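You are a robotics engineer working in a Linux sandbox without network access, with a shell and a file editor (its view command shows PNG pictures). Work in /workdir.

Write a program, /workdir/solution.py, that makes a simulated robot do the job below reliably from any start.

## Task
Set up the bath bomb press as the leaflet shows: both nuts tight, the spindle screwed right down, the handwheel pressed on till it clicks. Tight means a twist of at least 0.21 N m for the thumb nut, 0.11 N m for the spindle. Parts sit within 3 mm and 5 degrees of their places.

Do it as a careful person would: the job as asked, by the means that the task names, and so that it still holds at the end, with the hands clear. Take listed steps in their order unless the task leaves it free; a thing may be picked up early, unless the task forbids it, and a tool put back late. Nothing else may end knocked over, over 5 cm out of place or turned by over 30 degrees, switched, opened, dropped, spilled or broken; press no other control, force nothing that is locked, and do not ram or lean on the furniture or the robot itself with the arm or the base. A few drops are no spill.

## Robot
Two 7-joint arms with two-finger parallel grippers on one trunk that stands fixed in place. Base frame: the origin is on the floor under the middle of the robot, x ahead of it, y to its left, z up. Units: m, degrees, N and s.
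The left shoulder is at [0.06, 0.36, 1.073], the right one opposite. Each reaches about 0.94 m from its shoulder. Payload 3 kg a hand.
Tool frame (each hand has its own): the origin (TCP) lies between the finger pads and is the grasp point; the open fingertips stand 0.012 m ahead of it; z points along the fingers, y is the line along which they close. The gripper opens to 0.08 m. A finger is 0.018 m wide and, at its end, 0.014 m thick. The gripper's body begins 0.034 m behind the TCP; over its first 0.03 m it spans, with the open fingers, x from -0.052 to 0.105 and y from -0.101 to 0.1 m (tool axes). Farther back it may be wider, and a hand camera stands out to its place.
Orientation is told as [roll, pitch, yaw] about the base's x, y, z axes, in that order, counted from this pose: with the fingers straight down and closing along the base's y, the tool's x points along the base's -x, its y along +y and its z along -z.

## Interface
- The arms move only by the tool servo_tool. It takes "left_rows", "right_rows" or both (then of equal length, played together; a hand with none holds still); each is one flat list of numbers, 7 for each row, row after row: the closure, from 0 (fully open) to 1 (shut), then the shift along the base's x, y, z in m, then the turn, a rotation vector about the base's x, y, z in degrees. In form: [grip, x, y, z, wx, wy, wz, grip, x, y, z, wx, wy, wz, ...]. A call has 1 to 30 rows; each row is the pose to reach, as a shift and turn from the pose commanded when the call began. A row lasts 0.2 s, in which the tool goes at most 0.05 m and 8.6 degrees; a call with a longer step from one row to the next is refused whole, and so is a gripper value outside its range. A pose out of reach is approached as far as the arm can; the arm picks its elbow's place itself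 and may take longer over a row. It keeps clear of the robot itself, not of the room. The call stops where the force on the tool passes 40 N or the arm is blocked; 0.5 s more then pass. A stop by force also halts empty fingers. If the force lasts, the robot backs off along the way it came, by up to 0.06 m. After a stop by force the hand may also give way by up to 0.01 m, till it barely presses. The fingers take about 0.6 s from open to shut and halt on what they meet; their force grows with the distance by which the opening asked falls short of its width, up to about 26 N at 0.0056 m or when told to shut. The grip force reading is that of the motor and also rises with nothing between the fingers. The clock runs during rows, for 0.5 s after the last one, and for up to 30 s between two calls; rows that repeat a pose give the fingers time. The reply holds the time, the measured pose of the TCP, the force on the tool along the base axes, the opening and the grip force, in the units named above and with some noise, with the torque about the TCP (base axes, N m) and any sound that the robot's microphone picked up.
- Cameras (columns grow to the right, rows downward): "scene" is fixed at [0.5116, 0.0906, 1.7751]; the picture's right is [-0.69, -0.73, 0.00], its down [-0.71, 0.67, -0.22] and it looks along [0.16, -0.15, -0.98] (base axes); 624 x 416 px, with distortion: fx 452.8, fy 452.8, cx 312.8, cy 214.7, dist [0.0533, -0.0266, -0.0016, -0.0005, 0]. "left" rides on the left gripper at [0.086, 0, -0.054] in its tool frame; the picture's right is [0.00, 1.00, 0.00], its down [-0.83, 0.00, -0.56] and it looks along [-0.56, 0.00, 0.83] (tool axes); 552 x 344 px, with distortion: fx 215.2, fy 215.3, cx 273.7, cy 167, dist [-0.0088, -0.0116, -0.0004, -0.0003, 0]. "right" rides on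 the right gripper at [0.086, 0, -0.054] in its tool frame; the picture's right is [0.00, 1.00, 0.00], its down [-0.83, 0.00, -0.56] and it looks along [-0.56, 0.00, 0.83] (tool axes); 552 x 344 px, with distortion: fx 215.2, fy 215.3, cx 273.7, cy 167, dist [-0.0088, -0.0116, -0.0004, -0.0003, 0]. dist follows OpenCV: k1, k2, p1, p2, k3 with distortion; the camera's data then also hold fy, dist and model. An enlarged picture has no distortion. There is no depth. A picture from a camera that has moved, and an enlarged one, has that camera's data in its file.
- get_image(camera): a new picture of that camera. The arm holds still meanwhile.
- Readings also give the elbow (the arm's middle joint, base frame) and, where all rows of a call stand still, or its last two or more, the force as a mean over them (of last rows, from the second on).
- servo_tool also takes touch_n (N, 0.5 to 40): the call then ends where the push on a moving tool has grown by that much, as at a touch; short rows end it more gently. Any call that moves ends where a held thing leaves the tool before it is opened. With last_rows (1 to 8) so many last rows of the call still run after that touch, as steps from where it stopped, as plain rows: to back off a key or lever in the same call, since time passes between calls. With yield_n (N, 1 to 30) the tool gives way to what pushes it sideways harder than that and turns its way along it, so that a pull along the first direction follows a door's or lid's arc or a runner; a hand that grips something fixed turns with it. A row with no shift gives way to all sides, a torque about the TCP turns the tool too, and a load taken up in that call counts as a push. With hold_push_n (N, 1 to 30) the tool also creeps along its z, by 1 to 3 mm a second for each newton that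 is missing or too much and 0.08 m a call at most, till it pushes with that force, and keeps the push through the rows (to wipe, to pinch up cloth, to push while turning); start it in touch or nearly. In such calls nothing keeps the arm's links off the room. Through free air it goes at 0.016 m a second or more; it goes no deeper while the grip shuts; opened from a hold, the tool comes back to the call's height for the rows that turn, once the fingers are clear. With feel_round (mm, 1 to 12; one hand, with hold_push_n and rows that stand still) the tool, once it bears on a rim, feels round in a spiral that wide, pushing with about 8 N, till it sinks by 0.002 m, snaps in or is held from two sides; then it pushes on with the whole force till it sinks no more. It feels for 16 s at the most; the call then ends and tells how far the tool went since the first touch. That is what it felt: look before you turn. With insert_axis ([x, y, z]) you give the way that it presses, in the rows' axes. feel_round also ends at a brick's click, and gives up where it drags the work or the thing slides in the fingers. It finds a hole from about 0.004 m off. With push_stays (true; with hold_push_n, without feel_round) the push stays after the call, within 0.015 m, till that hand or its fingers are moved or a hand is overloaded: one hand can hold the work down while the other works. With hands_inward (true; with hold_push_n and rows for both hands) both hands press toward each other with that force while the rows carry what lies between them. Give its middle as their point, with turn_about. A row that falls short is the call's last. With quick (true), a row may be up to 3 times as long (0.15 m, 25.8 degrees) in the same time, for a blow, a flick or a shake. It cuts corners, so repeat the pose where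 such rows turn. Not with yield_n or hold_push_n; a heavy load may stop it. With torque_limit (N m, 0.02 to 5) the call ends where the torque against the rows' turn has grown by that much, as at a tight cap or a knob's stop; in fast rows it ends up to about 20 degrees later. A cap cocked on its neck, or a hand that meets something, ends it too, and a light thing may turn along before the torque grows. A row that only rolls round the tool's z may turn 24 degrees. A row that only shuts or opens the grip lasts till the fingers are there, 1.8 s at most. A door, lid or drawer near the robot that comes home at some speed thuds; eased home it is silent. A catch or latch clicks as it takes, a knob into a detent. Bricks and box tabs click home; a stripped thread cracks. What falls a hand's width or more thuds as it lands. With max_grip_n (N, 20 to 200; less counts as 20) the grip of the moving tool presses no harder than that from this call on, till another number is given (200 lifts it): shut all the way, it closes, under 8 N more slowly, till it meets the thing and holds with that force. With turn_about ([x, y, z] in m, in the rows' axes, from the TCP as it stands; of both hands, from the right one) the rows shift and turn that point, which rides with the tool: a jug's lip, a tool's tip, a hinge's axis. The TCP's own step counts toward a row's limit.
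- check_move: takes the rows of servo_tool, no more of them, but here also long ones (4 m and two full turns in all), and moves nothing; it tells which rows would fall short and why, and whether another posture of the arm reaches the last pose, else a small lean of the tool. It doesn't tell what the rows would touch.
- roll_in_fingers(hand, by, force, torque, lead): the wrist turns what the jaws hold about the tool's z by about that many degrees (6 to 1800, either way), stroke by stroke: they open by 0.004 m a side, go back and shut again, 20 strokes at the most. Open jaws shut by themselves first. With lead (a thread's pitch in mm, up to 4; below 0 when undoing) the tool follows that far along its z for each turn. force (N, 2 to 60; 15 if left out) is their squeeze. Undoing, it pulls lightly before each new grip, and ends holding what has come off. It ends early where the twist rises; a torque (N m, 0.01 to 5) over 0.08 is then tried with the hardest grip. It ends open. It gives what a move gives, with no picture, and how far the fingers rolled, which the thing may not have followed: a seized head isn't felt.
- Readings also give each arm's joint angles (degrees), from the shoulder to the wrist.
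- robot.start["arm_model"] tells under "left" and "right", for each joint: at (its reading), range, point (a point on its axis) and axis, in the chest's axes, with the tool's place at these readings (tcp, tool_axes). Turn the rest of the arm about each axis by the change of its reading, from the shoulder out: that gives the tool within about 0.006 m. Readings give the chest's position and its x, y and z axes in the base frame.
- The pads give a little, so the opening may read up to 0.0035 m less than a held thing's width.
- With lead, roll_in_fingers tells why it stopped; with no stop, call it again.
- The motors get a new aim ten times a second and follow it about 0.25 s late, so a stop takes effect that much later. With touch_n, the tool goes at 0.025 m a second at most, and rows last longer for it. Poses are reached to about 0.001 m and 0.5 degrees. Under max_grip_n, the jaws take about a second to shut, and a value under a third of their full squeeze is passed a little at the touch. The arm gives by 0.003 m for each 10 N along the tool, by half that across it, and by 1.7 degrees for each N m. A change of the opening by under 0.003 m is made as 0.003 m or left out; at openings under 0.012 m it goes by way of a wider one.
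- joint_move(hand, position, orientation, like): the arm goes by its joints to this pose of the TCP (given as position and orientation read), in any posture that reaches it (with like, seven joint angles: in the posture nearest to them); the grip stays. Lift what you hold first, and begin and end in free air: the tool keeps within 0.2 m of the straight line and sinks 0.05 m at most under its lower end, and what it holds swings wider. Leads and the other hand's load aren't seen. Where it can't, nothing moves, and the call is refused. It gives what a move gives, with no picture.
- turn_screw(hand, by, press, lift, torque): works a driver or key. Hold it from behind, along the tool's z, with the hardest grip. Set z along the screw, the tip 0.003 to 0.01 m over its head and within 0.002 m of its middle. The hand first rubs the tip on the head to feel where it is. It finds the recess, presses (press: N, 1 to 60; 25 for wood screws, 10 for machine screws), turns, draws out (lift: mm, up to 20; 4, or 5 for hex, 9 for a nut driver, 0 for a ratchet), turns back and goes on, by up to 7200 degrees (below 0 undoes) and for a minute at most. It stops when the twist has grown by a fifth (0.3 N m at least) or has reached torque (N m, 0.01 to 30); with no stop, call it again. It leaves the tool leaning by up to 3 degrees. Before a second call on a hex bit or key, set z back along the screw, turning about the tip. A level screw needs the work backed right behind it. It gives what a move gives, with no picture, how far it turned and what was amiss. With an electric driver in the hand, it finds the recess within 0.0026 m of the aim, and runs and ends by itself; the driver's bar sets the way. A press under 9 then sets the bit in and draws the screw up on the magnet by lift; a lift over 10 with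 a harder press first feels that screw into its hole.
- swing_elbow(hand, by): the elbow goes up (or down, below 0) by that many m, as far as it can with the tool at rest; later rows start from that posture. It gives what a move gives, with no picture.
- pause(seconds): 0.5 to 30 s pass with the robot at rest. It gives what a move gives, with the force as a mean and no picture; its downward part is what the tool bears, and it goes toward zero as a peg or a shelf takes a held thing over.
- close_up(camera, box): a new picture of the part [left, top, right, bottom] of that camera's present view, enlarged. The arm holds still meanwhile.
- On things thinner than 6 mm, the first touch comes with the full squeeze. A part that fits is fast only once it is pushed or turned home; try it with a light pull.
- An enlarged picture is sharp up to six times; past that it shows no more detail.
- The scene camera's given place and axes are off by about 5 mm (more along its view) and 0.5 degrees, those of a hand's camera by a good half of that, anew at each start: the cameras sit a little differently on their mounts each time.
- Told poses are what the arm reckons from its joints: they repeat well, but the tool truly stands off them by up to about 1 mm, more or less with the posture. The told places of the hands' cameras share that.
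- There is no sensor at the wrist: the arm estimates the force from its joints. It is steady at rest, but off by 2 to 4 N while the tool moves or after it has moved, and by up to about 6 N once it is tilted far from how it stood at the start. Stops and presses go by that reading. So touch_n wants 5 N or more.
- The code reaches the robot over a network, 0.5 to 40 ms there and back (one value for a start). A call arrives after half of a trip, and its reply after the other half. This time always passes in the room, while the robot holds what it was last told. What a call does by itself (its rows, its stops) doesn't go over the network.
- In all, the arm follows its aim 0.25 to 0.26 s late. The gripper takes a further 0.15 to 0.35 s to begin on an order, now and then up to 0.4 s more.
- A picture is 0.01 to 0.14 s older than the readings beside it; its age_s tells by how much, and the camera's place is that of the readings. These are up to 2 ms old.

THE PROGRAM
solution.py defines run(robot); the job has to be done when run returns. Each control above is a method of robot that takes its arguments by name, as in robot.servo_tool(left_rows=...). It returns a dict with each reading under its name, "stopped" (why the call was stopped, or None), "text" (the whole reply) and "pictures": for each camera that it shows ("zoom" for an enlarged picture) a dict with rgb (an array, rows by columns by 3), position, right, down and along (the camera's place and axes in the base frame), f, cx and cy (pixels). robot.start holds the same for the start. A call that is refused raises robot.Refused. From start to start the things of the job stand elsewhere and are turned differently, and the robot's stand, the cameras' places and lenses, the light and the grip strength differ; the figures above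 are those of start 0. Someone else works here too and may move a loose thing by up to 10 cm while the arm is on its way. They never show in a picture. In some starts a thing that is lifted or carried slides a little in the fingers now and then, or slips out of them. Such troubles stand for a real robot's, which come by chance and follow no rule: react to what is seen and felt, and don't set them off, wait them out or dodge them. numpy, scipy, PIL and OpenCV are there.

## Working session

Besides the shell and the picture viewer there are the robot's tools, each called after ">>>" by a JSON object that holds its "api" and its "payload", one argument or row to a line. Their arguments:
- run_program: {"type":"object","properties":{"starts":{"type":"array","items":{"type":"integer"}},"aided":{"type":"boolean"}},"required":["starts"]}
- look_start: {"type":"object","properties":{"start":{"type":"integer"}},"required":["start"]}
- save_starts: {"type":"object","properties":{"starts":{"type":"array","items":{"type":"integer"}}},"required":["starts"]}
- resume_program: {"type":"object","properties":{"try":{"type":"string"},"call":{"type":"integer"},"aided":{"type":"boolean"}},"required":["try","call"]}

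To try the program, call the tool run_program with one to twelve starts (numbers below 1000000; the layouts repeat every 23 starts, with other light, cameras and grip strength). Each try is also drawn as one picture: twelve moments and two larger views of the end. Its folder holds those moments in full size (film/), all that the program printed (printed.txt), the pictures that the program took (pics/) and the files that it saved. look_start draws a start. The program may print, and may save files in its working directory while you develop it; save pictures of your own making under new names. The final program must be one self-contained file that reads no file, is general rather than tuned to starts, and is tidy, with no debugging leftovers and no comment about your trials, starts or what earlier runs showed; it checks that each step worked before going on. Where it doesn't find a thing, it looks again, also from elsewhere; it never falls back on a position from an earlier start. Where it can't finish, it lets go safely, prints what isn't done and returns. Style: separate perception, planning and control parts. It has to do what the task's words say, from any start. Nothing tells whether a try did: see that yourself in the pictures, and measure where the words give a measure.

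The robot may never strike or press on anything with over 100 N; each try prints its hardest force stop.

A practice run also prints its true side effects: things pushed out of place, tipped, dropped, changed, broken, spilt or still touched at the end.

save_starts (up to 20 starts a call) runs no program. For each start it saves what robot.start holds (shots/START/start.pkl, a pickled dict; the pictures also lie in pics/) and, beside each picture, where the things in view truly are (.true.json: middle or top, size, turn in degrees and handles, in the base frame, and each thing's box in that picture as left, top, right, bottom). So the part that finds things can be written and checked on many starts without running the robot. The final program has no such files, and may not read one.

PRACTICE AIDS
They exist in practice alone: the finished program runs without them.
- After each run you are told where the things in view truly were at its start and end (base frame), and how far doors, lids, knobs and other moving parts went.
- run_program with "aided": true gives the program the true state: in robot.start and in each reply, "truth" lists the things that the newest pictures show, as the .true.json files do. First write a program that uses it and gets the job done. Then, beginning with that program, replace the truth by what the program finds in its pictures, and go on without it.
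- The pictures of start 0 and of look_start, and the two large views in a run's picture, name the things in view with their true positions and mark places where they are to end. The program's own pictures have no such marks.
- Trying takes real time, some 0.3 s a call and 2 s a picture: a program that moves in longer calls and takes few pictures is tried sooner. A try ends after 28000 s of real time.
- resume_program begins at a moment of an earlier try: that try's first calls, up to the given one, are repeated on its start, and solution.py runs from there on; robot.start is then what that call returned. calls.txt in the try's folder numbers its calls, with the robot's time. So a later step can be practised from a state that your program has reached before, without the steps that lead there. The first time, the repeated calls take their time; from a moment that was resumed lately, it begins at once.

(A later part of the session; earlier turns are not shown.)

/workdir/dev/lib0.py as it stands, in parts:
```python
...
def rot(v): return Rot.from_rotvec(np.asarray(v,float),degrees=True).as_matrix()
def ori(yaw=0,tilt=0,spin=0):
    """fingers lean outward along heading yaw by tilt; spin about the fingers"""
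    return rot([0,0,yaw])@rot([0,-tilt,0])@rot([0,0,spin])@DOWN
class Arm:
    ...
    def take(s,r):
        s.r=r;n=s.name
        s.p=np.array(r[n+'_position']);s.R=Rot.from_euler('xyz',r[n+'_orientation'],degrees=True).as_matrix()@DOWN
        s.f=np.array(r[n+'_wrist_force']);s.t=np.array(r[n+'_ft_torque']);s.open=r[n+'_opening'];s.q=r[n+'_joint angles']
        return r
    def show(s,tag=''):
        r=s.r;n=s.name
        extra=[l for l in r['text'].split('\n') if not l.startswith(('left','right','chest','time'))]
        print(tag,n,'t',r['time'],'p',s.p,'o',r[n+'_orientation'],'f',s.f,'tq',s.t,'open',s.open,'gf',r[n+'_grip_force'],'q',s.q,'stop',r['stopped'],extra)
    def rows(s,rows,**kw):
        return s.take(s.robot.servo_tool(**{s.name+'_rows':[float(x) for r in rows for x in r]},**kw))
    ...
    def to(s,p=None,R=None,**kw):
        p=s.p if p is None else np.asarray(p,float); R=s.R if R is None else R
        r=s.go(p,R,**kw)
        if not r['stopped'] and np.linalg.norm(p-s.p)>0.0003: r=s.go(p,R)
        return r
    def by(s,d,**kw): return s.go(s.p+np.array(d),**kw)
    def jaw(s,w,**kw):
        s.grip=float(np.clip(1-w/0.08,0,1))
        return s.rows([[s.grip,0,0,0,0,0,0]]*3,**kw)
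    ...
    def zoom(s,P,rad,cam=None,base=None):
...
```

View /tmp/m.png

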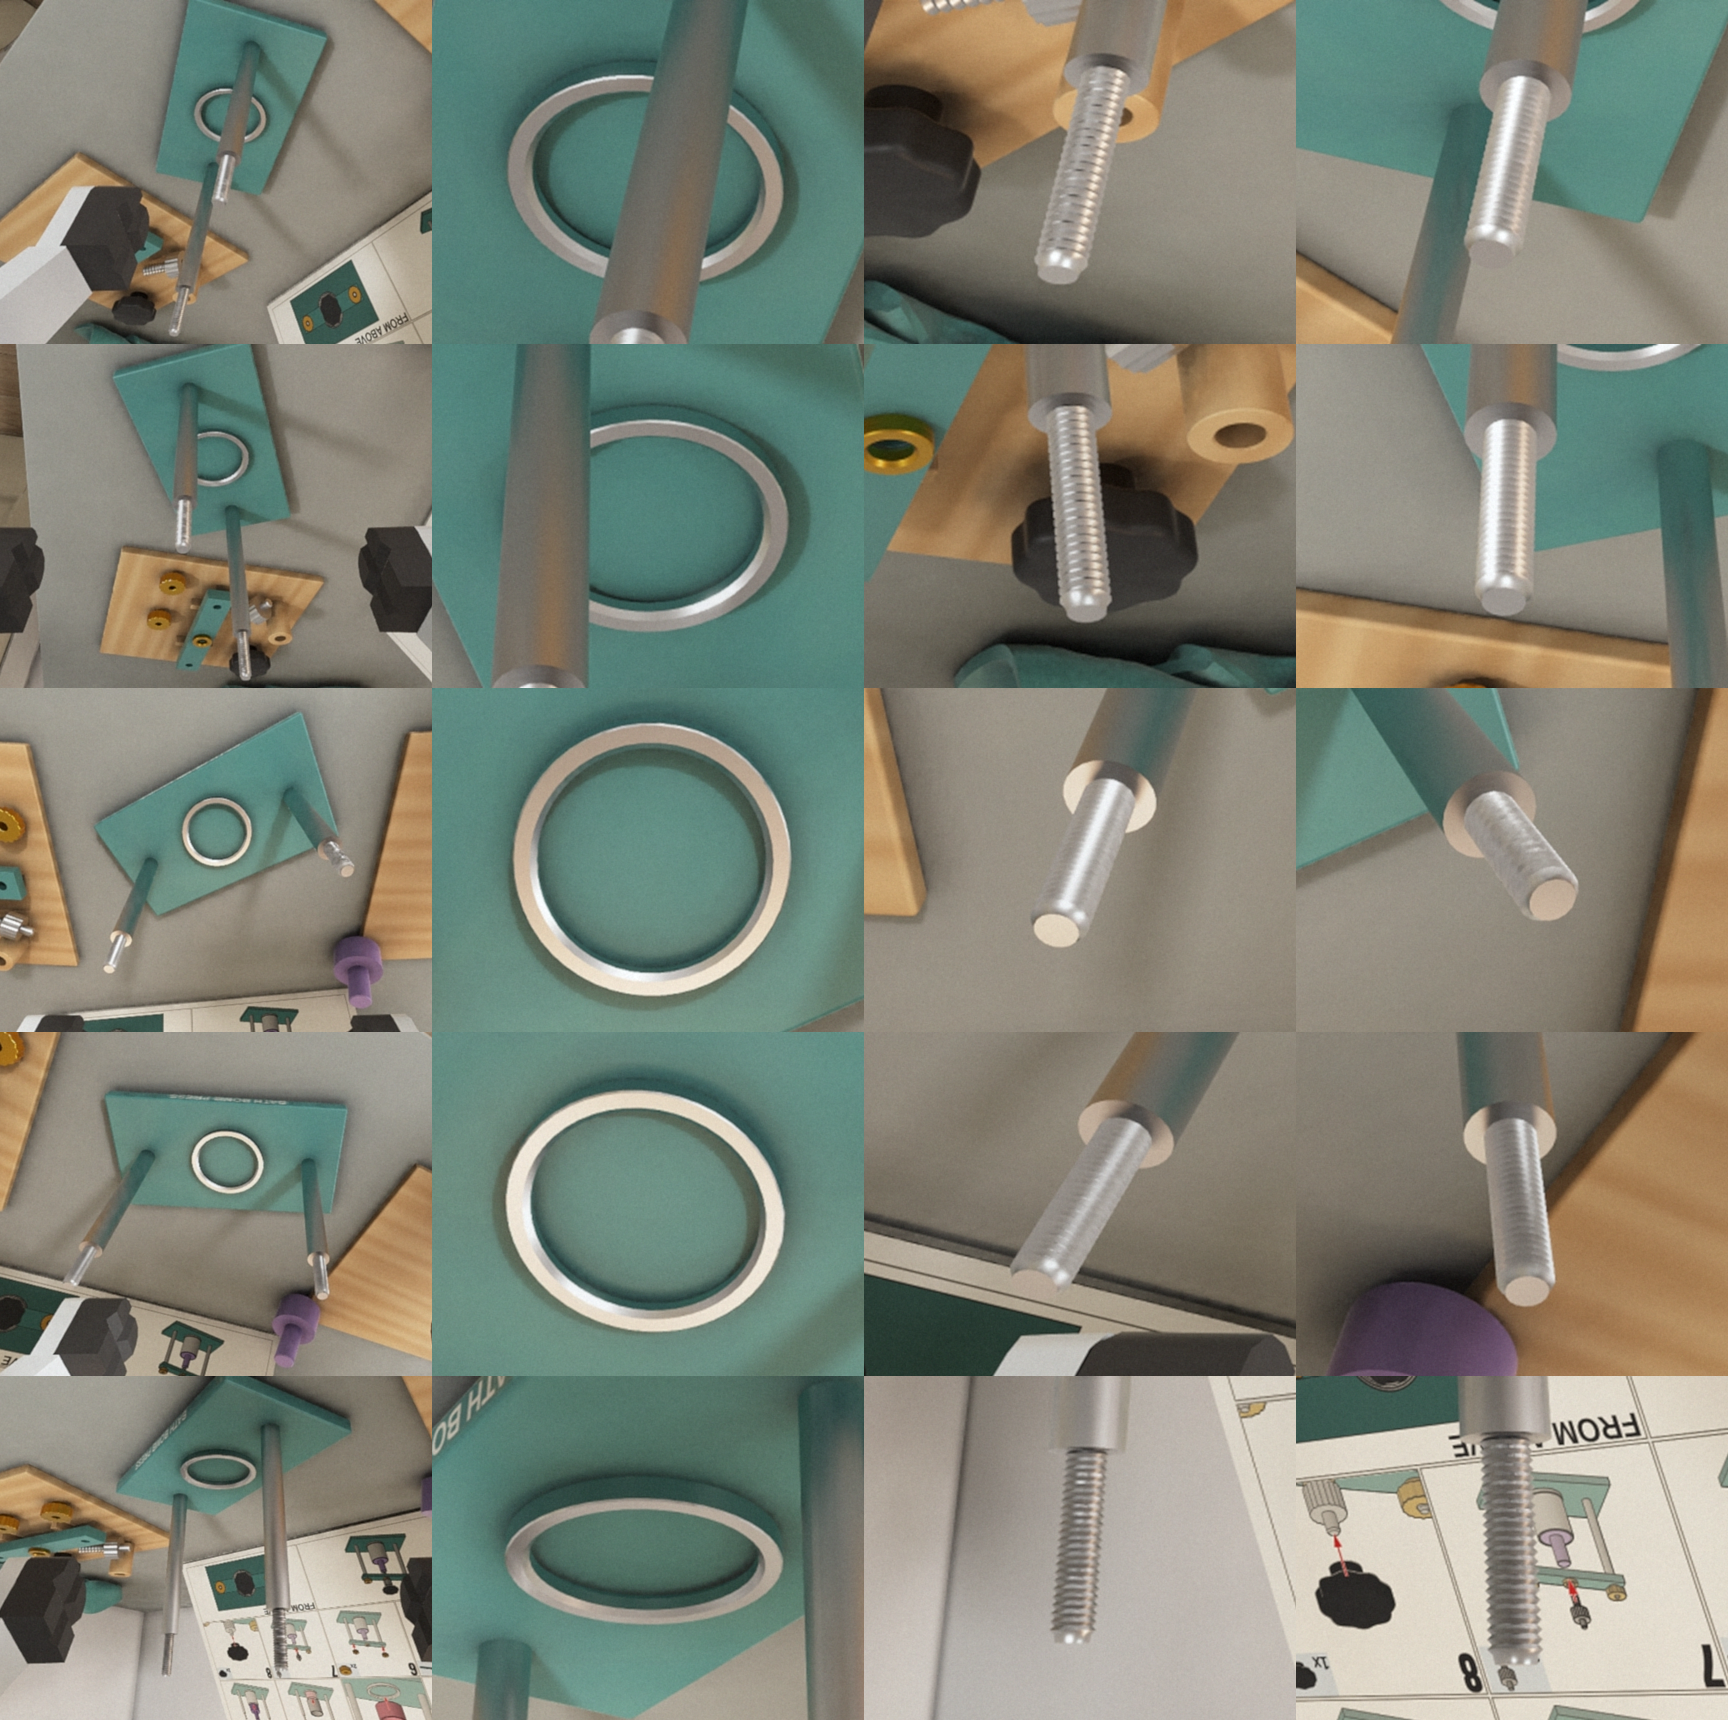

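View /tmp/m2.png

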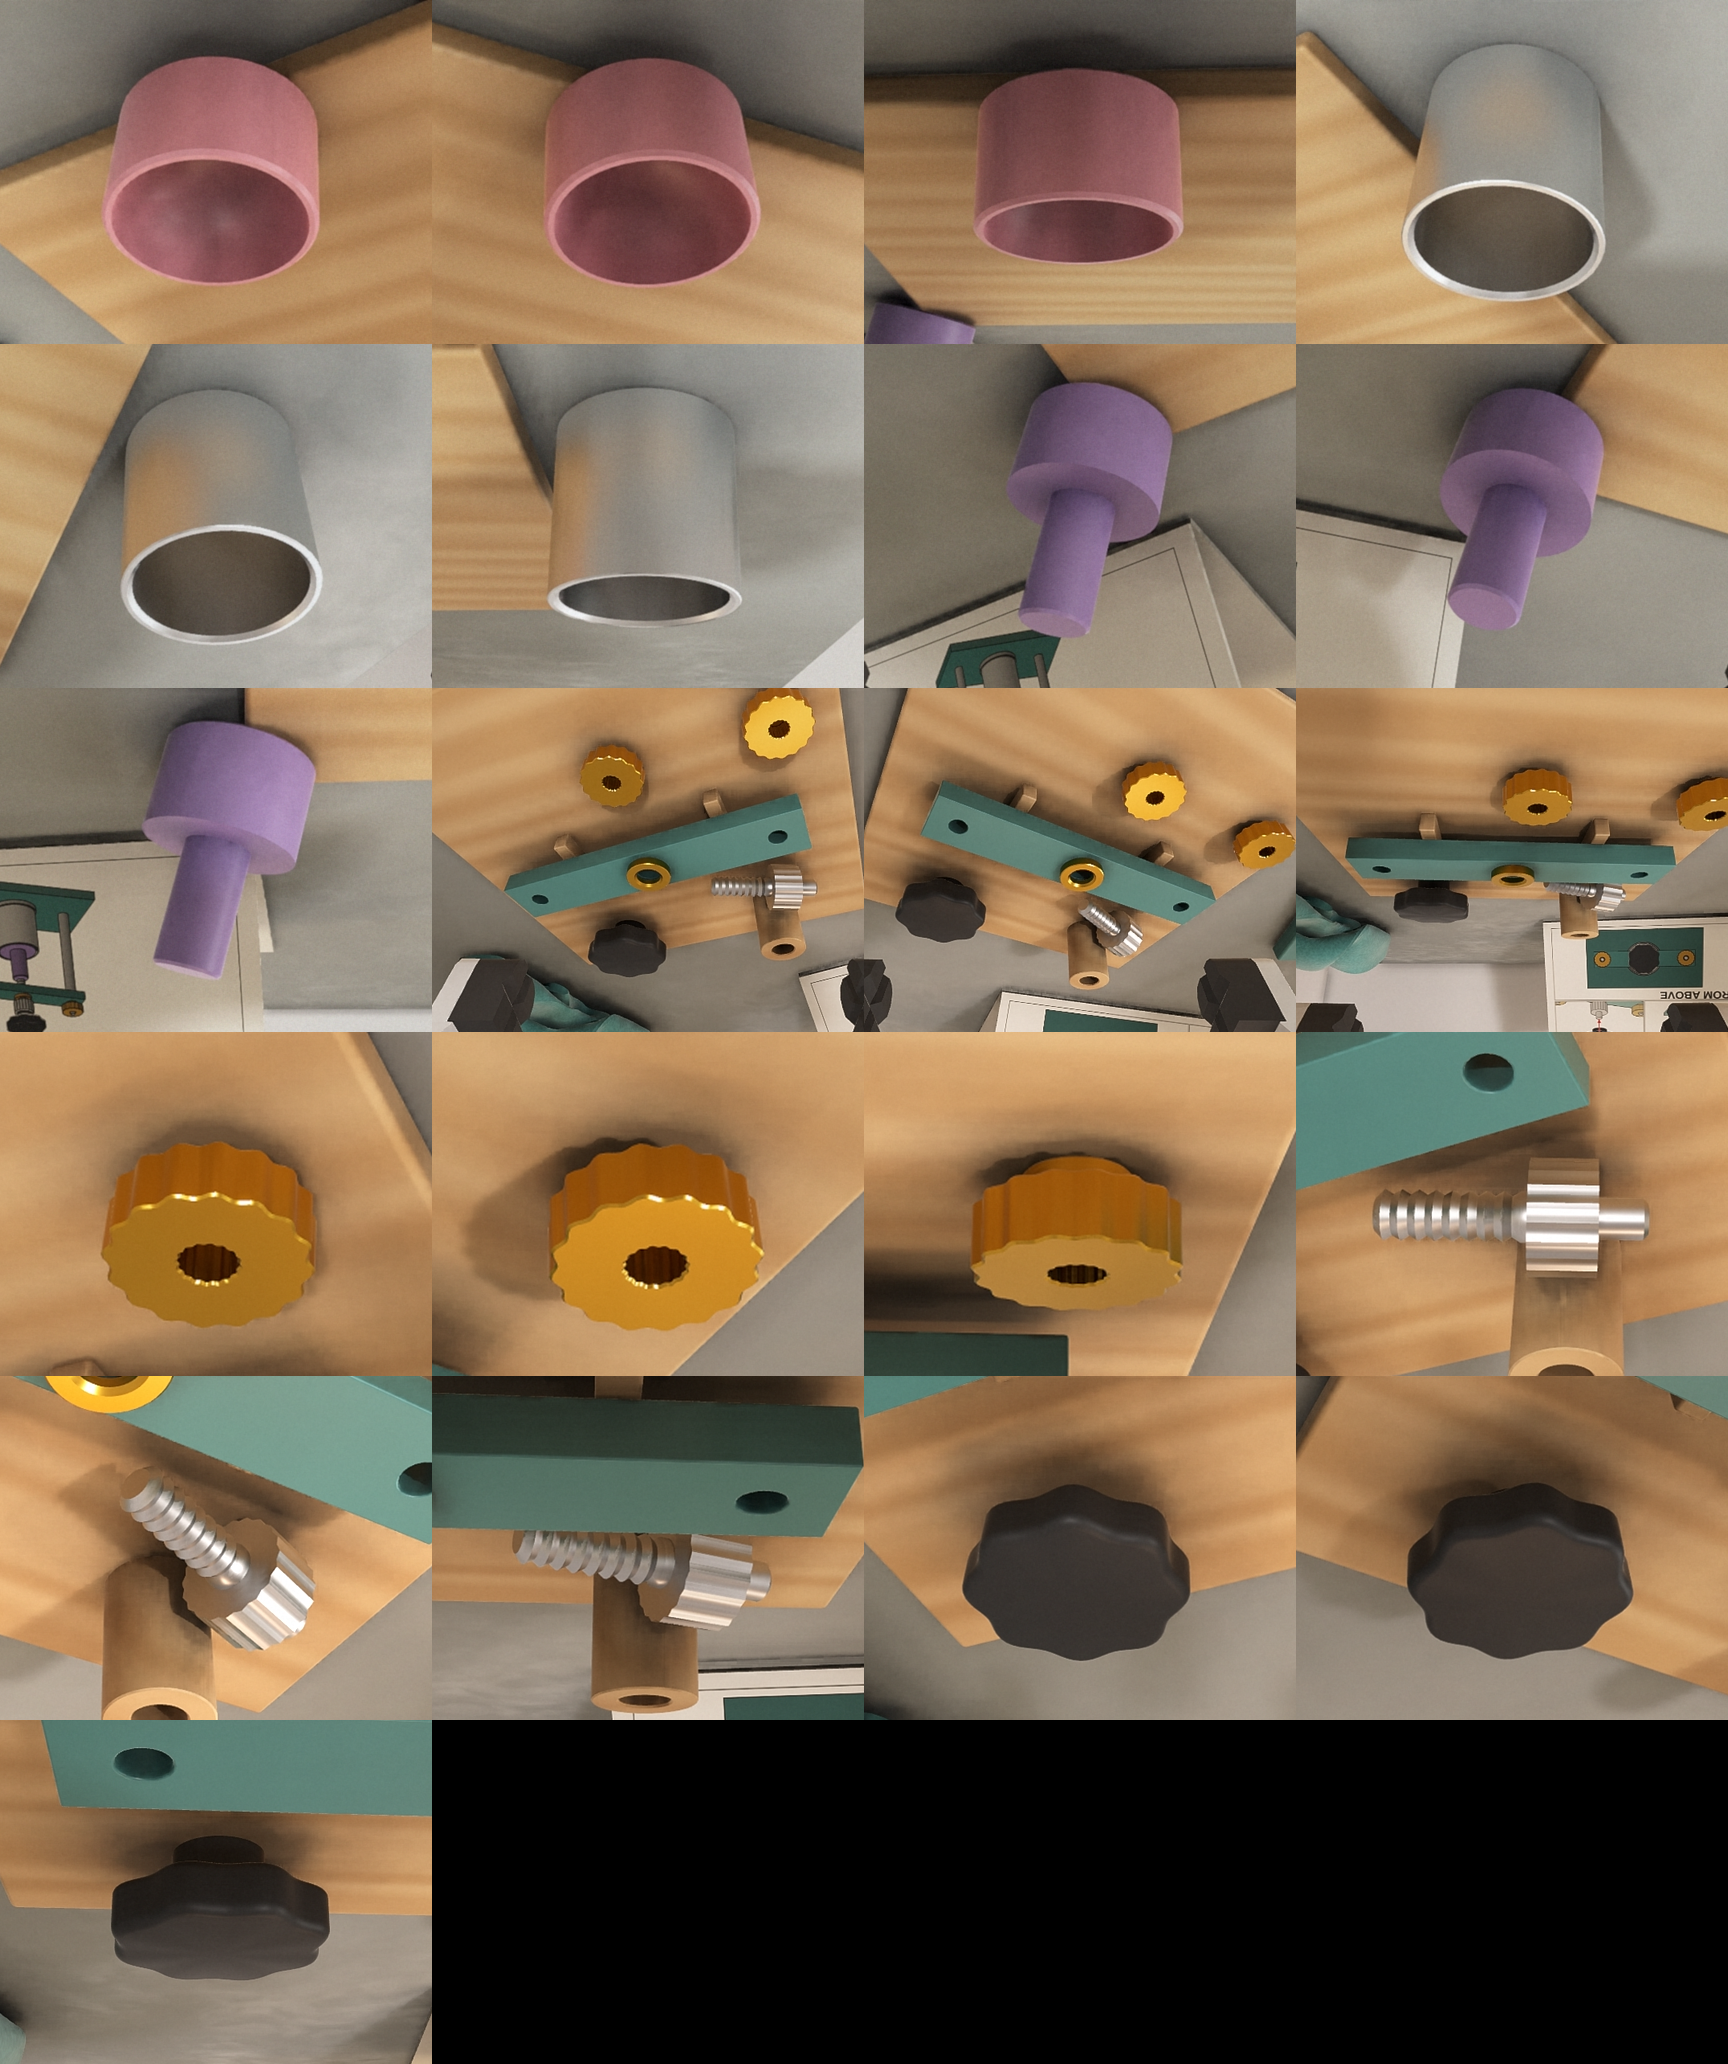

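```bash
cd /workdir/dev; cat > meas.py <<'EOF'
import numpy as np, cv2, pickle, sys
from scipy.spatial.transform import Rotation as Rot
from scipy.optimize import least_squares
from PIL import Image
def rv(v): return Rot.from_rotvec(v).as_matrix()
class Cam:
    def __init__(s,d):
        p=d['pic'];s.hand=d['hand'];s.rgb=p['rgb'];s.C0=np.array(p['position']);s.R0=np.array([p['right'],p['down'],p['along']])
        u,_,vt=np.linalg.svd(s.R0);s.R0=u@vt
        s.f=p['f'];s.c=np.array([p['cx'],p['cy']]);s.img=cv2.GaussianBlur(np.sqrt(s.rgb.astype(np.float32)/255),(0,0),0.8)
    def pose(s,dl):
        return s.C0+s.R0.T@dl[:3], rv(dl[3:])@s.R0
    def proj(s,P,dl):
        C,R=s.pose(dl);q=(P-C)@R.T
        return s.f*q[:,:2]/q[:,2:]+s.c,q[:,2]
def sdf(solids,P):
    out=np.full(P.shape[:-1],1.)
    for so in solids:
        if so[0]=='c':
            _,x,y,r,z0,z1,ri=so;rr=np.hypot(P[...,0]-x,P[...,1]-y)
            d=np.maximum(rr-r,np.maximum(z0-P[...,2],P[...,2]-z1))
            if ri: d=np.maximum(d,ri-rr)
        else:
            d=(np.abs(P-so[1])-so[2]).max(-1)
        out=np.minimum(out,d)
    return out
def feats(model,c):
    solids,circles,sils,lines=model;P=[];T=[]
    for x,y,r,z,n in circles:
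        a=np.arange(n)*2*np.pi/n
        P.append(np.c_[x+r*np.cos(a),y+r*np.sin(a),0*a+z]);T.append(np.c_[-np.sin(a),np.cos(a),0*a])
    for x,y,r,z0,z1,n in sils:
        d=np.hypot(c[0]-x,c[1]-y);a0=np.arctan2(c[1]-y,c[0]-x);b=np.arccos(min(1,r/d))
        for a in(a0+b,a0-b):
            z=z0+(z1-z0)*(np.arange(n)+.5)/n
            P.append(np.c_[0*z+x+r*np.cos(a),0*z+y+r*np.sin(a),z]);T.append(np.tile([0,0,1.],(n,1)))
    for a,b,n in lines:
        a=np.array(a);b=np.array(b);t=(np.arange(n)+.5)/n
        P.append(a+t[:,None]*(b-a));T.append(np.tile((b-a)/np.linalg.norm(b-a),(n,1)))
    return np.vstack(P),np.vstack(T)
STEPS=np.r_[np.arange(1,20)*0.001,np.arange(20,170,2)*0.001]
def visible(solids,P,c):
    d=c-P;d/=np.linalg.norm(d,axis=1)[:,None]
    return sdf(solids,P[:,None]+d[:,None]*STEPS[None,:,None]).min(1)>-0.0002
def measure(cam,uv,n,sig):
    K=int(min(40,max(4,3*sig.max())));o=np.arange(-K-1,K+2,dtype=np.float32)
    t=np.c_[-n[:,1],n[:,0]];prof=0
    for k in(-2,0,2):
        q=(uv+k*t)[:,None]+n[:,None]*o[None,:,None]
        prof=prof+cv2.remap(cam.img,q[...,0].astype(np.float32),q[...,1].astype(np.float32),cv2.INTER_LINEAR,borderMode=cv2.BORDER_REPLICATE)/3
    g=np.linalg.norm(prof[:,2:]-prof[:,:-2],axis=2);o=o[2:-2]
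    a,b,c=g[:,:-2],g[:,1:-1],g[:,2:]
    s=np.where((b>=a)&(b>=c),b**2/(b**2+0.04**2),0)*np.exp(-.5*(o/sig[:,None])**2)
    k=s.argmax(1);i=np.arange(len(k));a,b,c=a[i,k],b[i,k],c[i,k]
    return o[k]+0.5*(a-c)/np.minimum(a-2*b+c,-1e-6).clip(None,-1e-6)*(s[i,k]>0),s[i,k]
def fit(cams,build,par,free,pose,dl,freecam=False,sigs=(3,2,1.2,.8,.5,.4,.3),posefree=(0,1,2,3,4,5)):
    par=dict(par);R0,t0=pose;dl={k:v.copy() for k,v in dl.items()};hands=sorted(dl);posefree=list(posefree)
    for sg in sigs:
        obs=[];m=build(**par)
        for cam in cams:
            c=R0.T@(cam.pose(dl[cam.hand])[0]-t0);P,T=feats(m,c);vis=visible(m[0],P,c)
            uv,z=cam.proj(P@R0.T+t0,dl[cam.hand]);uv2,_=cam.proj((P+1e-4*T)@R0.T+t0,dl[cam.hand])
            t=uv2-uv;t/=np.linalg.norm(t,axis=1)[:,None];n=np.c_[t[:,1],-t[:,0]]
            H,W=cam.rgb.shape[:2];vis&=(uv[:,0]>3)&(uv[:,1]>3)&(uv[:,0]<W-3)&(uv[:,1]<H-3)
            if not vis.any(): continue
            px=cam.f/z[vis]/1000
            d,w=measure(cam,uv[vis],n[vis],np.maximum(sg*px,1.2))
            obs.append((cam,c,vis,uv[vis]+n[vis]*d[:,None],n[vis],np.sqrt(w)/np.hypot(1,0.2*px)))
        def un(x):
            p=np.zeros(6);p[posefree]=x[:len(posefree)];x=x[len(posefree):]
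            pp=dict(par);pp.update({k:par[k]+x[i] for i,k in enumerate(free)});x=x[len(free):]
            d={h:dl[h]+(x[6*i:6*i+6] if freecam else 0) for i,h in enumerate(hands)}
            return rv(p[3:])@R0,t0+p[:3],pp,d
        def res(x):
            R,t,pp,d=un(x);m=build(**pp);out=[]
            for cam,c,vis,q,n,w in obs:
                uv,_=cam.proj(feats(m,c)[0][vis]@R.T+t,d[cam.hand]);out.append(((uv-q)*n).sum(1)*w)
            return np.r_[np.concatenate(out),x*100]
        x=least_squares(res,np.zeros(len(posefree)+len(free)+(6*len(hands) if freecam else 0)),loss='soft_l1',f_scale=0.7,x_scale=1e-3,max_nfev=8)
        R0,t0,par,dl=un(x.x)
    print('rms',np.sqrt(np.mean(x.fun**2)).round(2),'t',t0.round(4),'axis',R0[:,2].round(3),'yaw',np.degrees(np.arctan2(R0[1,0],R0[0,0])).round(2),{k:round(v*1000,2) for k,v in par.items()})
    if freecam: print({h:np.r_[v[:3]*1000,np.degrees(v[3:])].round(2) for h,v in dl.items()})
    return (R0,t0),par,dl
def draw(cams,m,pose,dl,out,cols=3):
    R0,t0=pose;ims=[]
    for cam in cams:
        c=R0.T@(cam.pose(dl[cam.hand])[0]-t0);P,T=feats(m,c);vis=visible(m[0],P,c)
        uv,z=cam.proj(P[vis]@R0.T+t0,dl[cam.hand]);im=cam.rgb.copy()
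        for u in uv: cv2.circle(im,tuple((u*16).round().astype(int)),14,(255,0,0),-1,cv2.LINE_AA,4)
        ims.append(im)
    while len(ims)%cols: ims.append(ims[0]*0)
    Image.fromarray(np.vstack([np.hstack(ims[k:k+cols]) for k in range(0,len(ims),cols)])).save(out)
def boxl(a,b,z0,z1,n=20,bottom=False):
    c=[(a,b),(-a,b),(-a,-b),(a,-b)];L=[]
    for i in range(4):
        for z in ((z0,z1) if bottom else (z1,)): L.append(((*c[i],z),(*c[(i+1)%4],z),n))
    return L
def stand(a,b,h,ro,ri,zr,px,pr,zs,sr,tr,zt):
    so=[('b',np.array([0,0,h/2]),np.array([a,b,h/2])),('c',0,0,ro,0,zr,ri)]+[s for x in(px,-px) for s in(('c',x,0,pr,0,zs,0),('c',x,0,sr,0,zt-0.001,0))]
    return so,[(0,0,ro,zr,80)]+[c for x in(px,-px) for c in((x,0,pr,zs,30),(x,0,tr,zt,16))],[s for x in(px,-px) for s in((x,0,pr,0.04,zs,30),(x,0,sr,zs,zt-.002,12))],boxl(a,b,0,h)
if __name__=='__main__':
    D=pickle.load(open('../runs/004_start9/data.pkl','rb'))
    cams=[Cam(d) for d in D if d['tag'] in('stand','ring','post')]
    par=dict(a=.1,b=.055,h=.012,ro=.031,ri=.026,zr=.018,px=.072,pr=.007,zs=.135,sr=.004,tr=.003,zt=.165)
    dl={'left':np.zeros(6),'right':np.zeros(6)};pose=(rv([0,0,np.radians(-64)]),np.array([.719,-.001,.74]))
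    pose,par,dl=fit(cams,stand,par,['h','ro','zr','px','pr','zs'],pose,dl,True,sigs=(4,3,2,2,1.5,1,1),posefree=(0,1,5))
    pose,par,dl=fit(cams,stand,par,['a','b','h','ro','zr','px','pr','zs','sr','tr','zt'],pose,dl,True,sigs=(1,.8,.6,.5,.4),posefree=(0,1,5))
    pickle.dump((pose,par,dl),open('stand.pkl','wb'))
    draw([cams[i] for i in(12,13,14,20,21,23,28,29,31)],stand(**par),pose,dl,'/tmp/m.png')
EOF
time python3 meas.py
```

```text
rms 0.62 t [ 7.187e-01 -5.000e-04  7.400e-01] axis [0. 0. 1.] yaw -63.77 {'a': 100.0, 'b': 55.0, 'h': np.float64(12.5), 'ro': np.float64(31.46), 'ri': 26.0, 'zr': np.float64(19.5), 'px': np.float64(71.95), 'pr': np.float64(6.94), 'zs': np.float64(134.95), 'sr': 4.0, 'tr': 3.0, 'zt': 165.0}
{'left': array([ 0.21,  0.61,  0.95, -0.02, -0.11, -0.04]), 'right': array([ 1.44, -2.24,  1.78, -0.  ,  0.33, -0.12])}
rms 0.48 t [ 7.187e-01 -5.000e-04  7.400e-01] axis [0. 0. 1.] yaw -63.76 {'a': np.float64(100.0), 'b': np.float64(54.96), 'h': np.float64(12.3), 'ro': np.float64(31.45), 'ri': 26.0, 'zr': np.float64(19.32), 'px': np.float64(71.95), 'pr': np.float64(6.94), 'zs': np.float64(134.75), 'sr': np.float64(3.94), 'tr': np.float64(2.98), 'zt': np.float64(164.81)}
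{'left': array([ 0.15,  0.48,  1.08, -0.02, -0.12, -0.04]), 'right': array([ 1.43, -2.39,  1.94,  0.01,  0.33, -0.12])}
real	0m31.288s
user	0m35.589s
sys	0m0.324s
```

View /tmp/m.png

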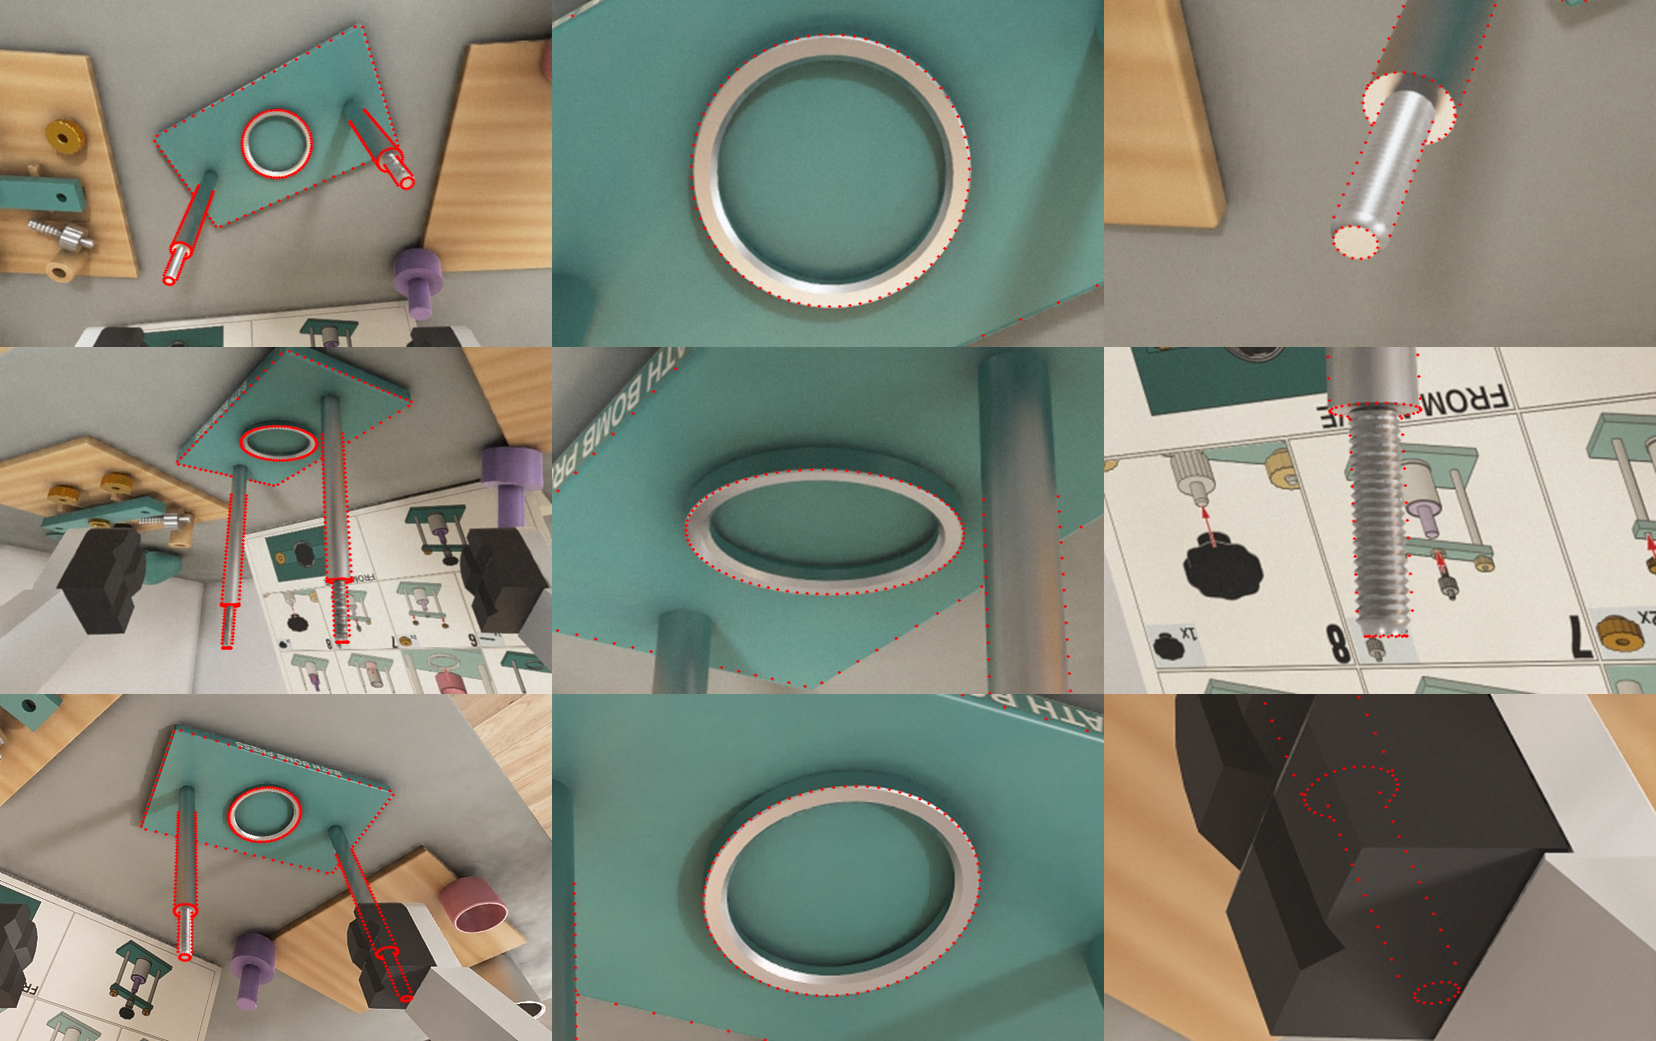

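```bash
cd /workdir/dev; cat > meas2.py <<'EOF'
from meas import *
D=pickle.load(open('../runs/004_start9/data.pkl','rb'))
_,_,dl=pickle.load(open('stand.pkl','rb'))
def C(t): return [Cam(d) for d in D if d['tag']==t]
def tube(r,ri,rt,h): return [('c',0,0,r,0,h-.001,ri)],[(0,0,r,0,60),(0,0,rt,h,60),(0,0,ri,h,60)],[(0,0,r,0,h,14)],[]
def plunger(r,h,rs,H,rt): return [('c',0,0,r,0,h,0),('c',0,0,rs,0,H-.001,0)],[(0,0,r,0,60),(0,0,r,h,60),(0,0,rs,h,30),(0,0,rt,H,30)],[(0,0,r,0,h,14),(0,0,rs,h,H,14)],[]
def bar(a,b,h,hx,hr,br,bi,H): return [('b',np.array([0,0,h/2]),np.array([a,b,h/2])),('c',0,0,br,0,H,0)],[(hx,0,hr,h,20),(-hx,0,hr,h,20),(0,0,br,H,30),(0,0,bi,H,30)],[],boxl(a,b,0,h,20,True)
def nut(r,z0,H,ri,rc): return [('c',0,0,r,z0,H,0),('c',0,0,rc,0,H,0)],[(0,0,r,z0,70),(0,0,r,H,70),(0,0,ri,H,30),(0,0,rc,0,30)],[(0,0,r,z0,H,6)],[]
def spin(rt,r,z0,z1,rp,H,re): return [('c',0,0,rt,0.001,z0,0),('c',0,0,r,z0,z1,0),('c',0,0,rp,z1,H-.001,0)],[(0,0,r,z0,50),(0,0,r,z1,50),(0,0,rp-.001,H,20),(0,0,re,0,20)],[(0,0,rt,0,z0,25),(0,0,r,z0,z1,10),(0,0,rp,z1,H,8)],[]
def wheel(r,z0,H,rh): return [('c',0,0,r,z0,H,0),('c',0,0,rh,0,H,0)],[(0,0,r,z0,70),(0,0,r,H,70),(0,0,rh,0,30)],[(0,0,rh,0,z0,6)],[]
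outs=[]
def go(tag,b,par,free,R,t,pf=(0,1,2,3,4),s0=(3,2,1.5,1)):
    cams=C(tag);print(tag)
    pose,par,_=fit(cams,b,par,[],(R,np.array(t)),dl,posefree=pf,sigs=s0)
    pose,par,_=fit(cams,b,par,free,pose,dl,posefree=pf,sigs=(2,1.5,1,.7,.5,.4))
    draw(cams,b(**par),pose,dl,'/tmp/p%d.png'%len(outs));outs.append(np.array(Image.open('/tmp/p%d.png'%len(outs))))
I=np.eye(3)
go('pink mold cup',tube,dict(r=.0255,ri=.0225,rt=.0245,h=.032),['r','ri','rt','h'],I,[.643,.24,.75])
go('mold sleeve',tube,dict(r=.0295,ri=.026,rt=.029,h=.058),['r','ri','rt','h'],I,[.688,.426,.74])
Rp=rv([0.2,0.2,0]);go('purple plunger',plunger,dict(r=.0255,h=.03,rs=.011,H=.073,rt=.0105),['r','h','rs','H','rt'],Rp,np.array([.872,.156,.782])-Rp[:,2]*.0365,s0=(8,6,4,3,2,1))
go('crossbar',bar,dict(a=.087,b=.015,h=.012,hx=.072,hr=.0045,br=.011,bi=.0065,H=.017),['a','b','h','hx','hr','br','bi','H'],rv([0,0,np.radians(-94)]),[.76,-.279,.76],pf=range(6))
go('thumb nut',nut,dict(r=.0145,z0=.005,H=.015,ri=.0045,rc=.009),['r','z0','ri','rc'],I,[.71,-.189,.75],pf=(0,1,2))
Rs=rv(np.cross([0,0,1],[np.cos(np.radians(63)),np.sin(np.radians(63)),0])*np.pi/2)
go('spindle',spin,dict(rt=.0055,r=.0138,z0=.036,z1=.052,rp=.005,H=.064,re=.004),['rt','r','z0','z1','rp','H','re'],Rs,np.array([.812,-.228,.764])-Rs[:,2]*.032,pf=range(6))
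go('black handwheel',wheel,dict(r=.025,z0=.014,H=.026,rh=.011),['r','z0','H','rh'],I,[.837,-.339,.75],pf=(0,1))
Image.fromarray(np.vstack([o[:,np.r_[80:480,632:1032,1184:1584]] for o in outs[1:]])).save('/tmp/m.png')
EOF
time python3 meas2.py | sed 's/np.float64//g'
```

```text
pink mold cup
rms 1.22 t [0.6432 0.24   0.7502] axis [0.008 0.002 1.   ] yaw 0.0 {'r': 25.5, 'ri': 22.5, 'rt': 24.5, 'h': 32.0}
rms 0.37 t [0.6432 0.24   0.7507] axis [-0.001  0.001  1.   ] yaw 0.0 {'r': (25.54), 'ri': (23.05), 'rt': (23.05), 'h': (31.17)}
mold sleeve
rms 1.11 t [0.6883 0.4256 0.7391] axis [-0.01   0.002  1.   ] yaw -0.0 {'r': 29.5, 'ri': 26.0, 'rt': 29.0, 'h': 58.0}
rms 0.54 t [0.6875 0.4257 0.7403] axis [0.011 0.    1.   ] yaw -0.0 {'r': (29.53), 'ri': (25.92), 'rt': (29.39), 'h': (56.34)}
purple plunger
rms 0.97 t [0.8676 0.1642 0.7475] axis [ 0.13  -0.243  0.961] yaw 1.6 {'r': 25.5, 'h': 30.0, 'rs': 11.0, 'H': 73.0, 'rt': 10.5}
rms 0.28 t [0.8674 0.1642 0.7472] axis [ 0.131 -0.244  0.961] yaw 1.61 {'r': (25.57), 'h': (31.21), 'rs': (10.96), 'H': (72.51), 'rt': (10.01)}
crossbar
rms 0.6 t [ 0.7599 -0.2788  0.7593] axis [-0.008 -0.001  1.   ] yaw -93.57 {'a': 87.0, 'b': 15.0, 'h': 12.0, 'hx': 72.0, 'hr': 4.5, 'br': 11.0, 'bi': 6.5, 'H': 17.0}
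rms 0.35 t [ 0.7595 -0.2787  0.7601] axis [-0.002 -0.001  1.   ] yaw -93.63 {'a': (86.79), 'b': (14.99), 'h': (11.4), 'hx': (71.96), 'hr': (4.53), 'br': (11.78), 'bi': (6.18), 'H': (15.89)}
thumb nut
rms 1.17 t [ 0.7093 -0.1894  0.7495] axis [0. 0. 1.] yaw 0.0 {'r': 14.5, 'z0': 5.0, 'H': 15.0, 'ri': 4.5, 'rc': 9.0}
rms 0.72 t [ 0.7091 -0.1894  0.7494] axis [0. 0. 1.] yaw 0.0 {'r': (14.63), 'z0': (5.78), 'H': 15.0, 'ri': (4.13), 'rc': (7.71)}
spindle
rms 0.88 t [ 0.7968 -0.2565  0.7638] axis [ 0.451  0.892 -0.001] yaw -26.85 {'rt': 5.5, 'r': 13.8, 'z0': 36.0, 'z1': 52.0, 'rp': 5.0, 'H': 64.0, 're': 4.0}
rms 0.51 t [ 0.7967 -0.2565  0.7637] axis [ 0.454  0.891 -0.   ] yaw -26.98 {'rt': (5.68), 'r': (13.75), 'z0': (36.0), 'z1': (52.16), 'rp': (5.01), 'H': (63.98), 're': (3.87)}
black handwheel
rms 1.58 t [ 0.8342 -0.3385  0.75  ] axis [0. 0. 1.] yaw 0.0 {'r': 25.0, 'z0': 14.0, 'H': 26.0, 'rh': 11.0}
rms 0.66 t [ 0.8348 -0.3388  0.75  ] axis [0. 0. 1.] yaw 0.0 {'r': (25.96), 'z0': (13.98), 'H': (25.62), 'rh': (11.55)}
real	0m7.881s
user	0m7.861s
sys	0m0.177s
```

View /tmp/m.png

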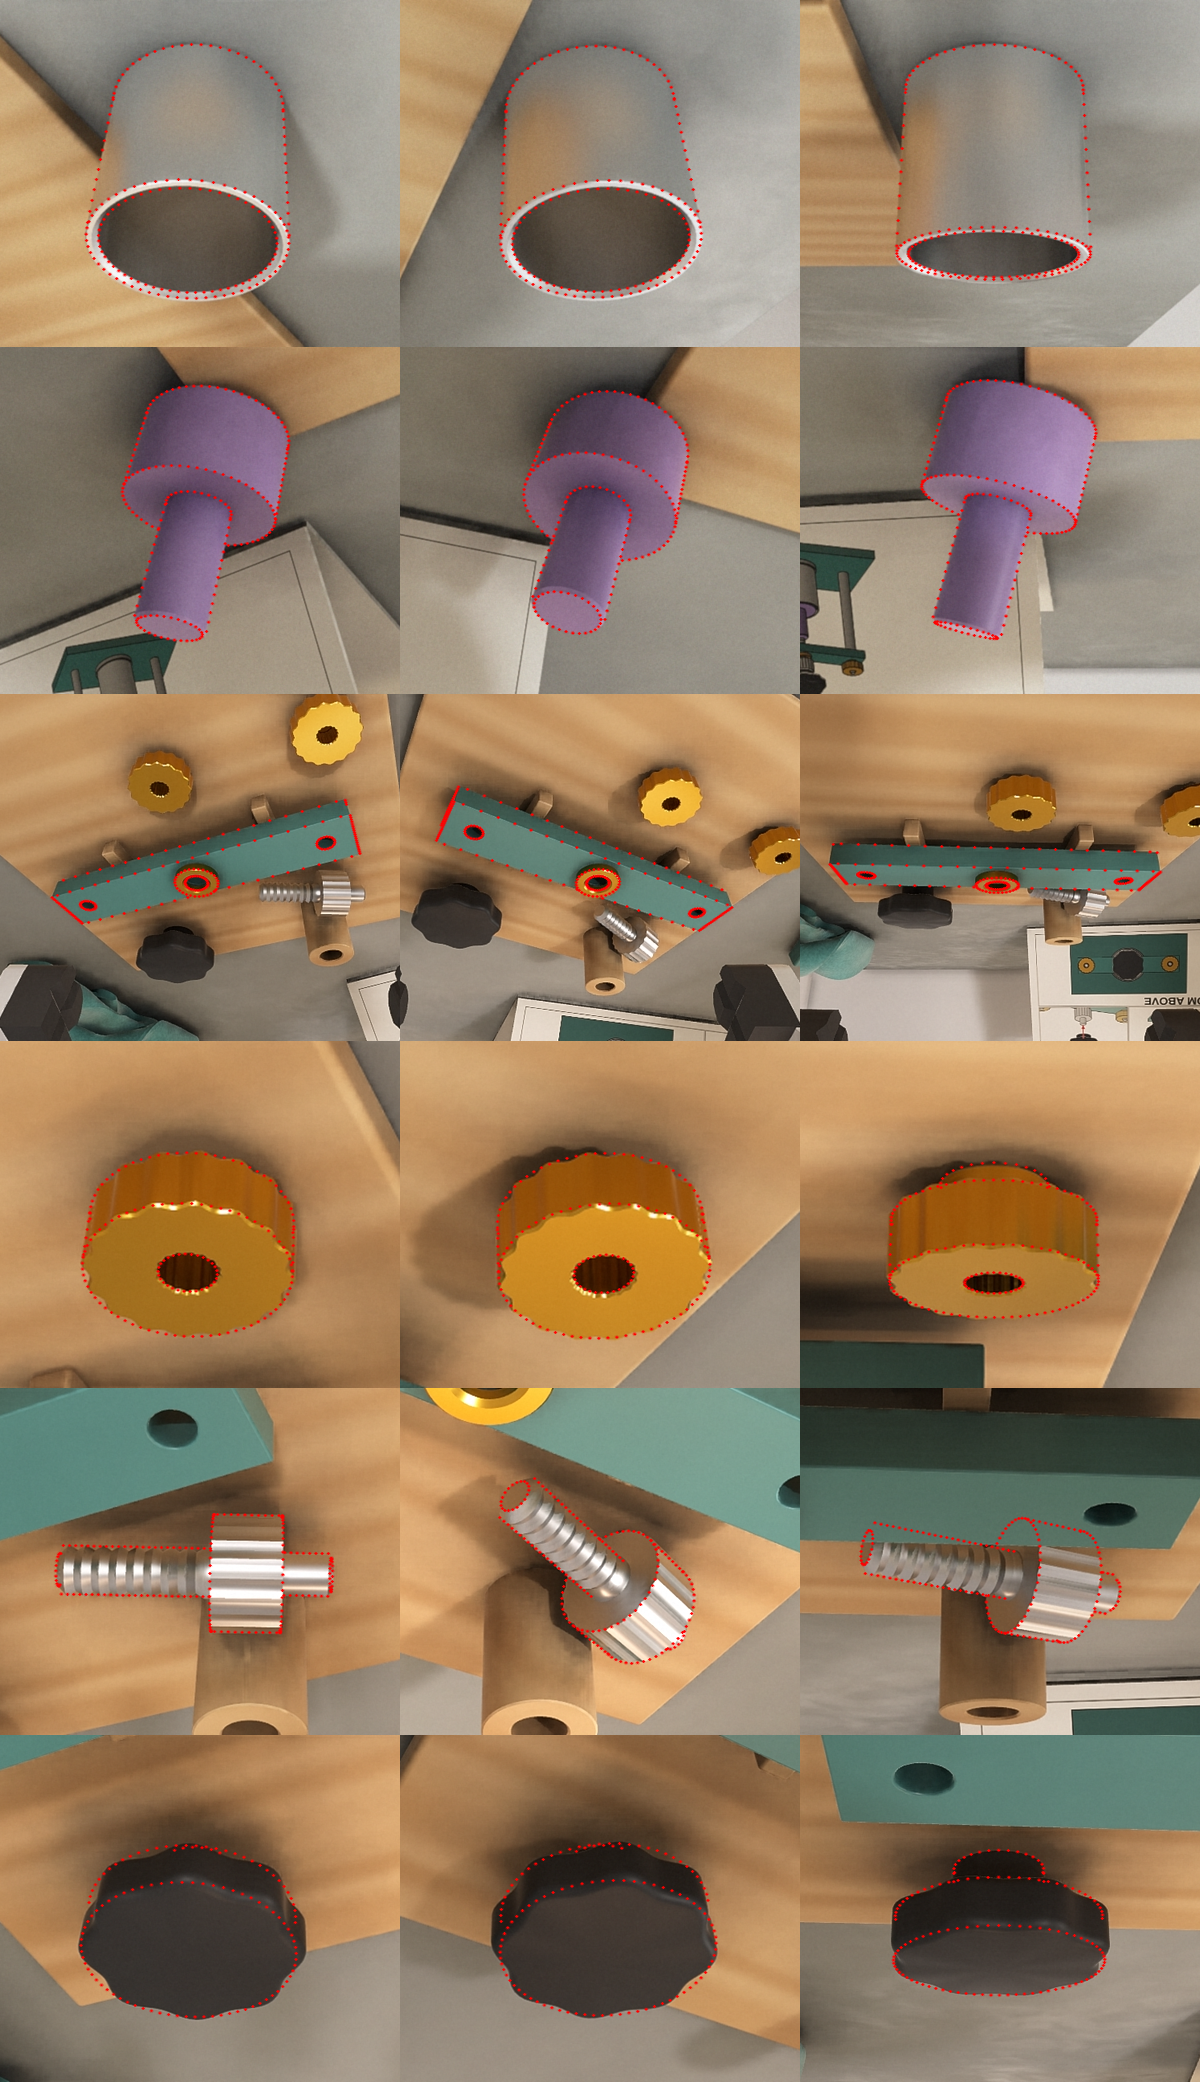

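```bash
cd /workdir/dev; cat > e2.py <<'EOF'
def run(robot):
    L=Arm(robot,'left');Rr=Arm(robot,'right')
    data=[]
    def snap(a,tag,P,rad):
        z=a.zoom(P,rad);data.append(dict(tag=tag,hand=a.name,p=a.p.copy(),R=a.R.copy(),pic=z,other=(Rr.p.copy(),Rr.R.copy())))
    L.to([0.55,0.2,1.02],ori(-90,50))
    for yaw in(0,45,90):
        Rr.to([0.55,-0.12,1.05],ori(yaw));Rr.show()
        snap(L,'hand',Rr.p+[0,0,0.07],0.13)
        snap(L,'pad',Rr.p+[0,0,0.01],0.045)
    snap(Rr,'own',Rr.p,0.05)
    Rr.jaw(0.03);snap(Rr,'own',Rr.p,0.03)
    Rr.jaw(0.0);snap(Rr,'own',Rr.p,0.03);Rr.show()
    Rr.jaw(0.05)
    pickle.dump(data,open('data.pkl','wb'))
    L.to([0.5,0.3,1.05],ori())
    Rr.to([0.62,-0.1,1.0],ori(30))
    for d in([0.0005,0,0],[0.0005,0,0],[0.0005,0,0],[-0.0005,0,0],[-0.0005,0,0],[0,0.001,0],[0,-0.001,0],[0,-0.001,0],[0,0,0.001],[0,0,-0.001],[0,0,0],[0,0,0]):
        Rr.rows([[Rr.grip,*d,0,0,0]]);Rr.show(str(d))
    c=np.array([0.7187,-0.0005,0.74]);ya=np.radians(-63.76);ax=np.array([np.cos(ya),np.sin(ya),0])
    post=c+0.072*ax
    R=ori(26,50)
    g=post+[0,0,0.085]
    Rr.to(g-R[:,2]*0.07+[0,0,0.05],R);Rr.to(g-R[:,2]*0.05);Rr.to(g);Rr.show('at')
    Rr.jaw(0);Rr.show('grip')
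    Rr.take(robot.pause(seconds=1));Rr.show('pause')
    Rr.by([-0.03,0,0],step=0.005);Rr.show('drag')
    Rr.by([-0.03,0,0],step=0.005);Rr.show('drag')
    for k in range(4):
        Rr.by([0,0,0.005],step=0.005);Rr.take(robot.pause(seconds=1));Rr.show('lift')
    print(robot.get_image(camera='scene')['truth'][0])
    Rr.go(None,rot([0,0,40])@Rr.R,turn=3);Rr.show('turn')
    print(robot.get_image(camera='scene')['truth'][0])
    Rr.by([0,0,-0.02],step=0.005);Rr.show('down')
    Rr.jaw(0.05)
    Rr.by(-Rr.R[:,2]*0.08)
    print(robot.get_image(camera='scene')['truth'][0])
EOF
cat lib0.py e2.py > ../solution.py
```

```text
(no output)
```

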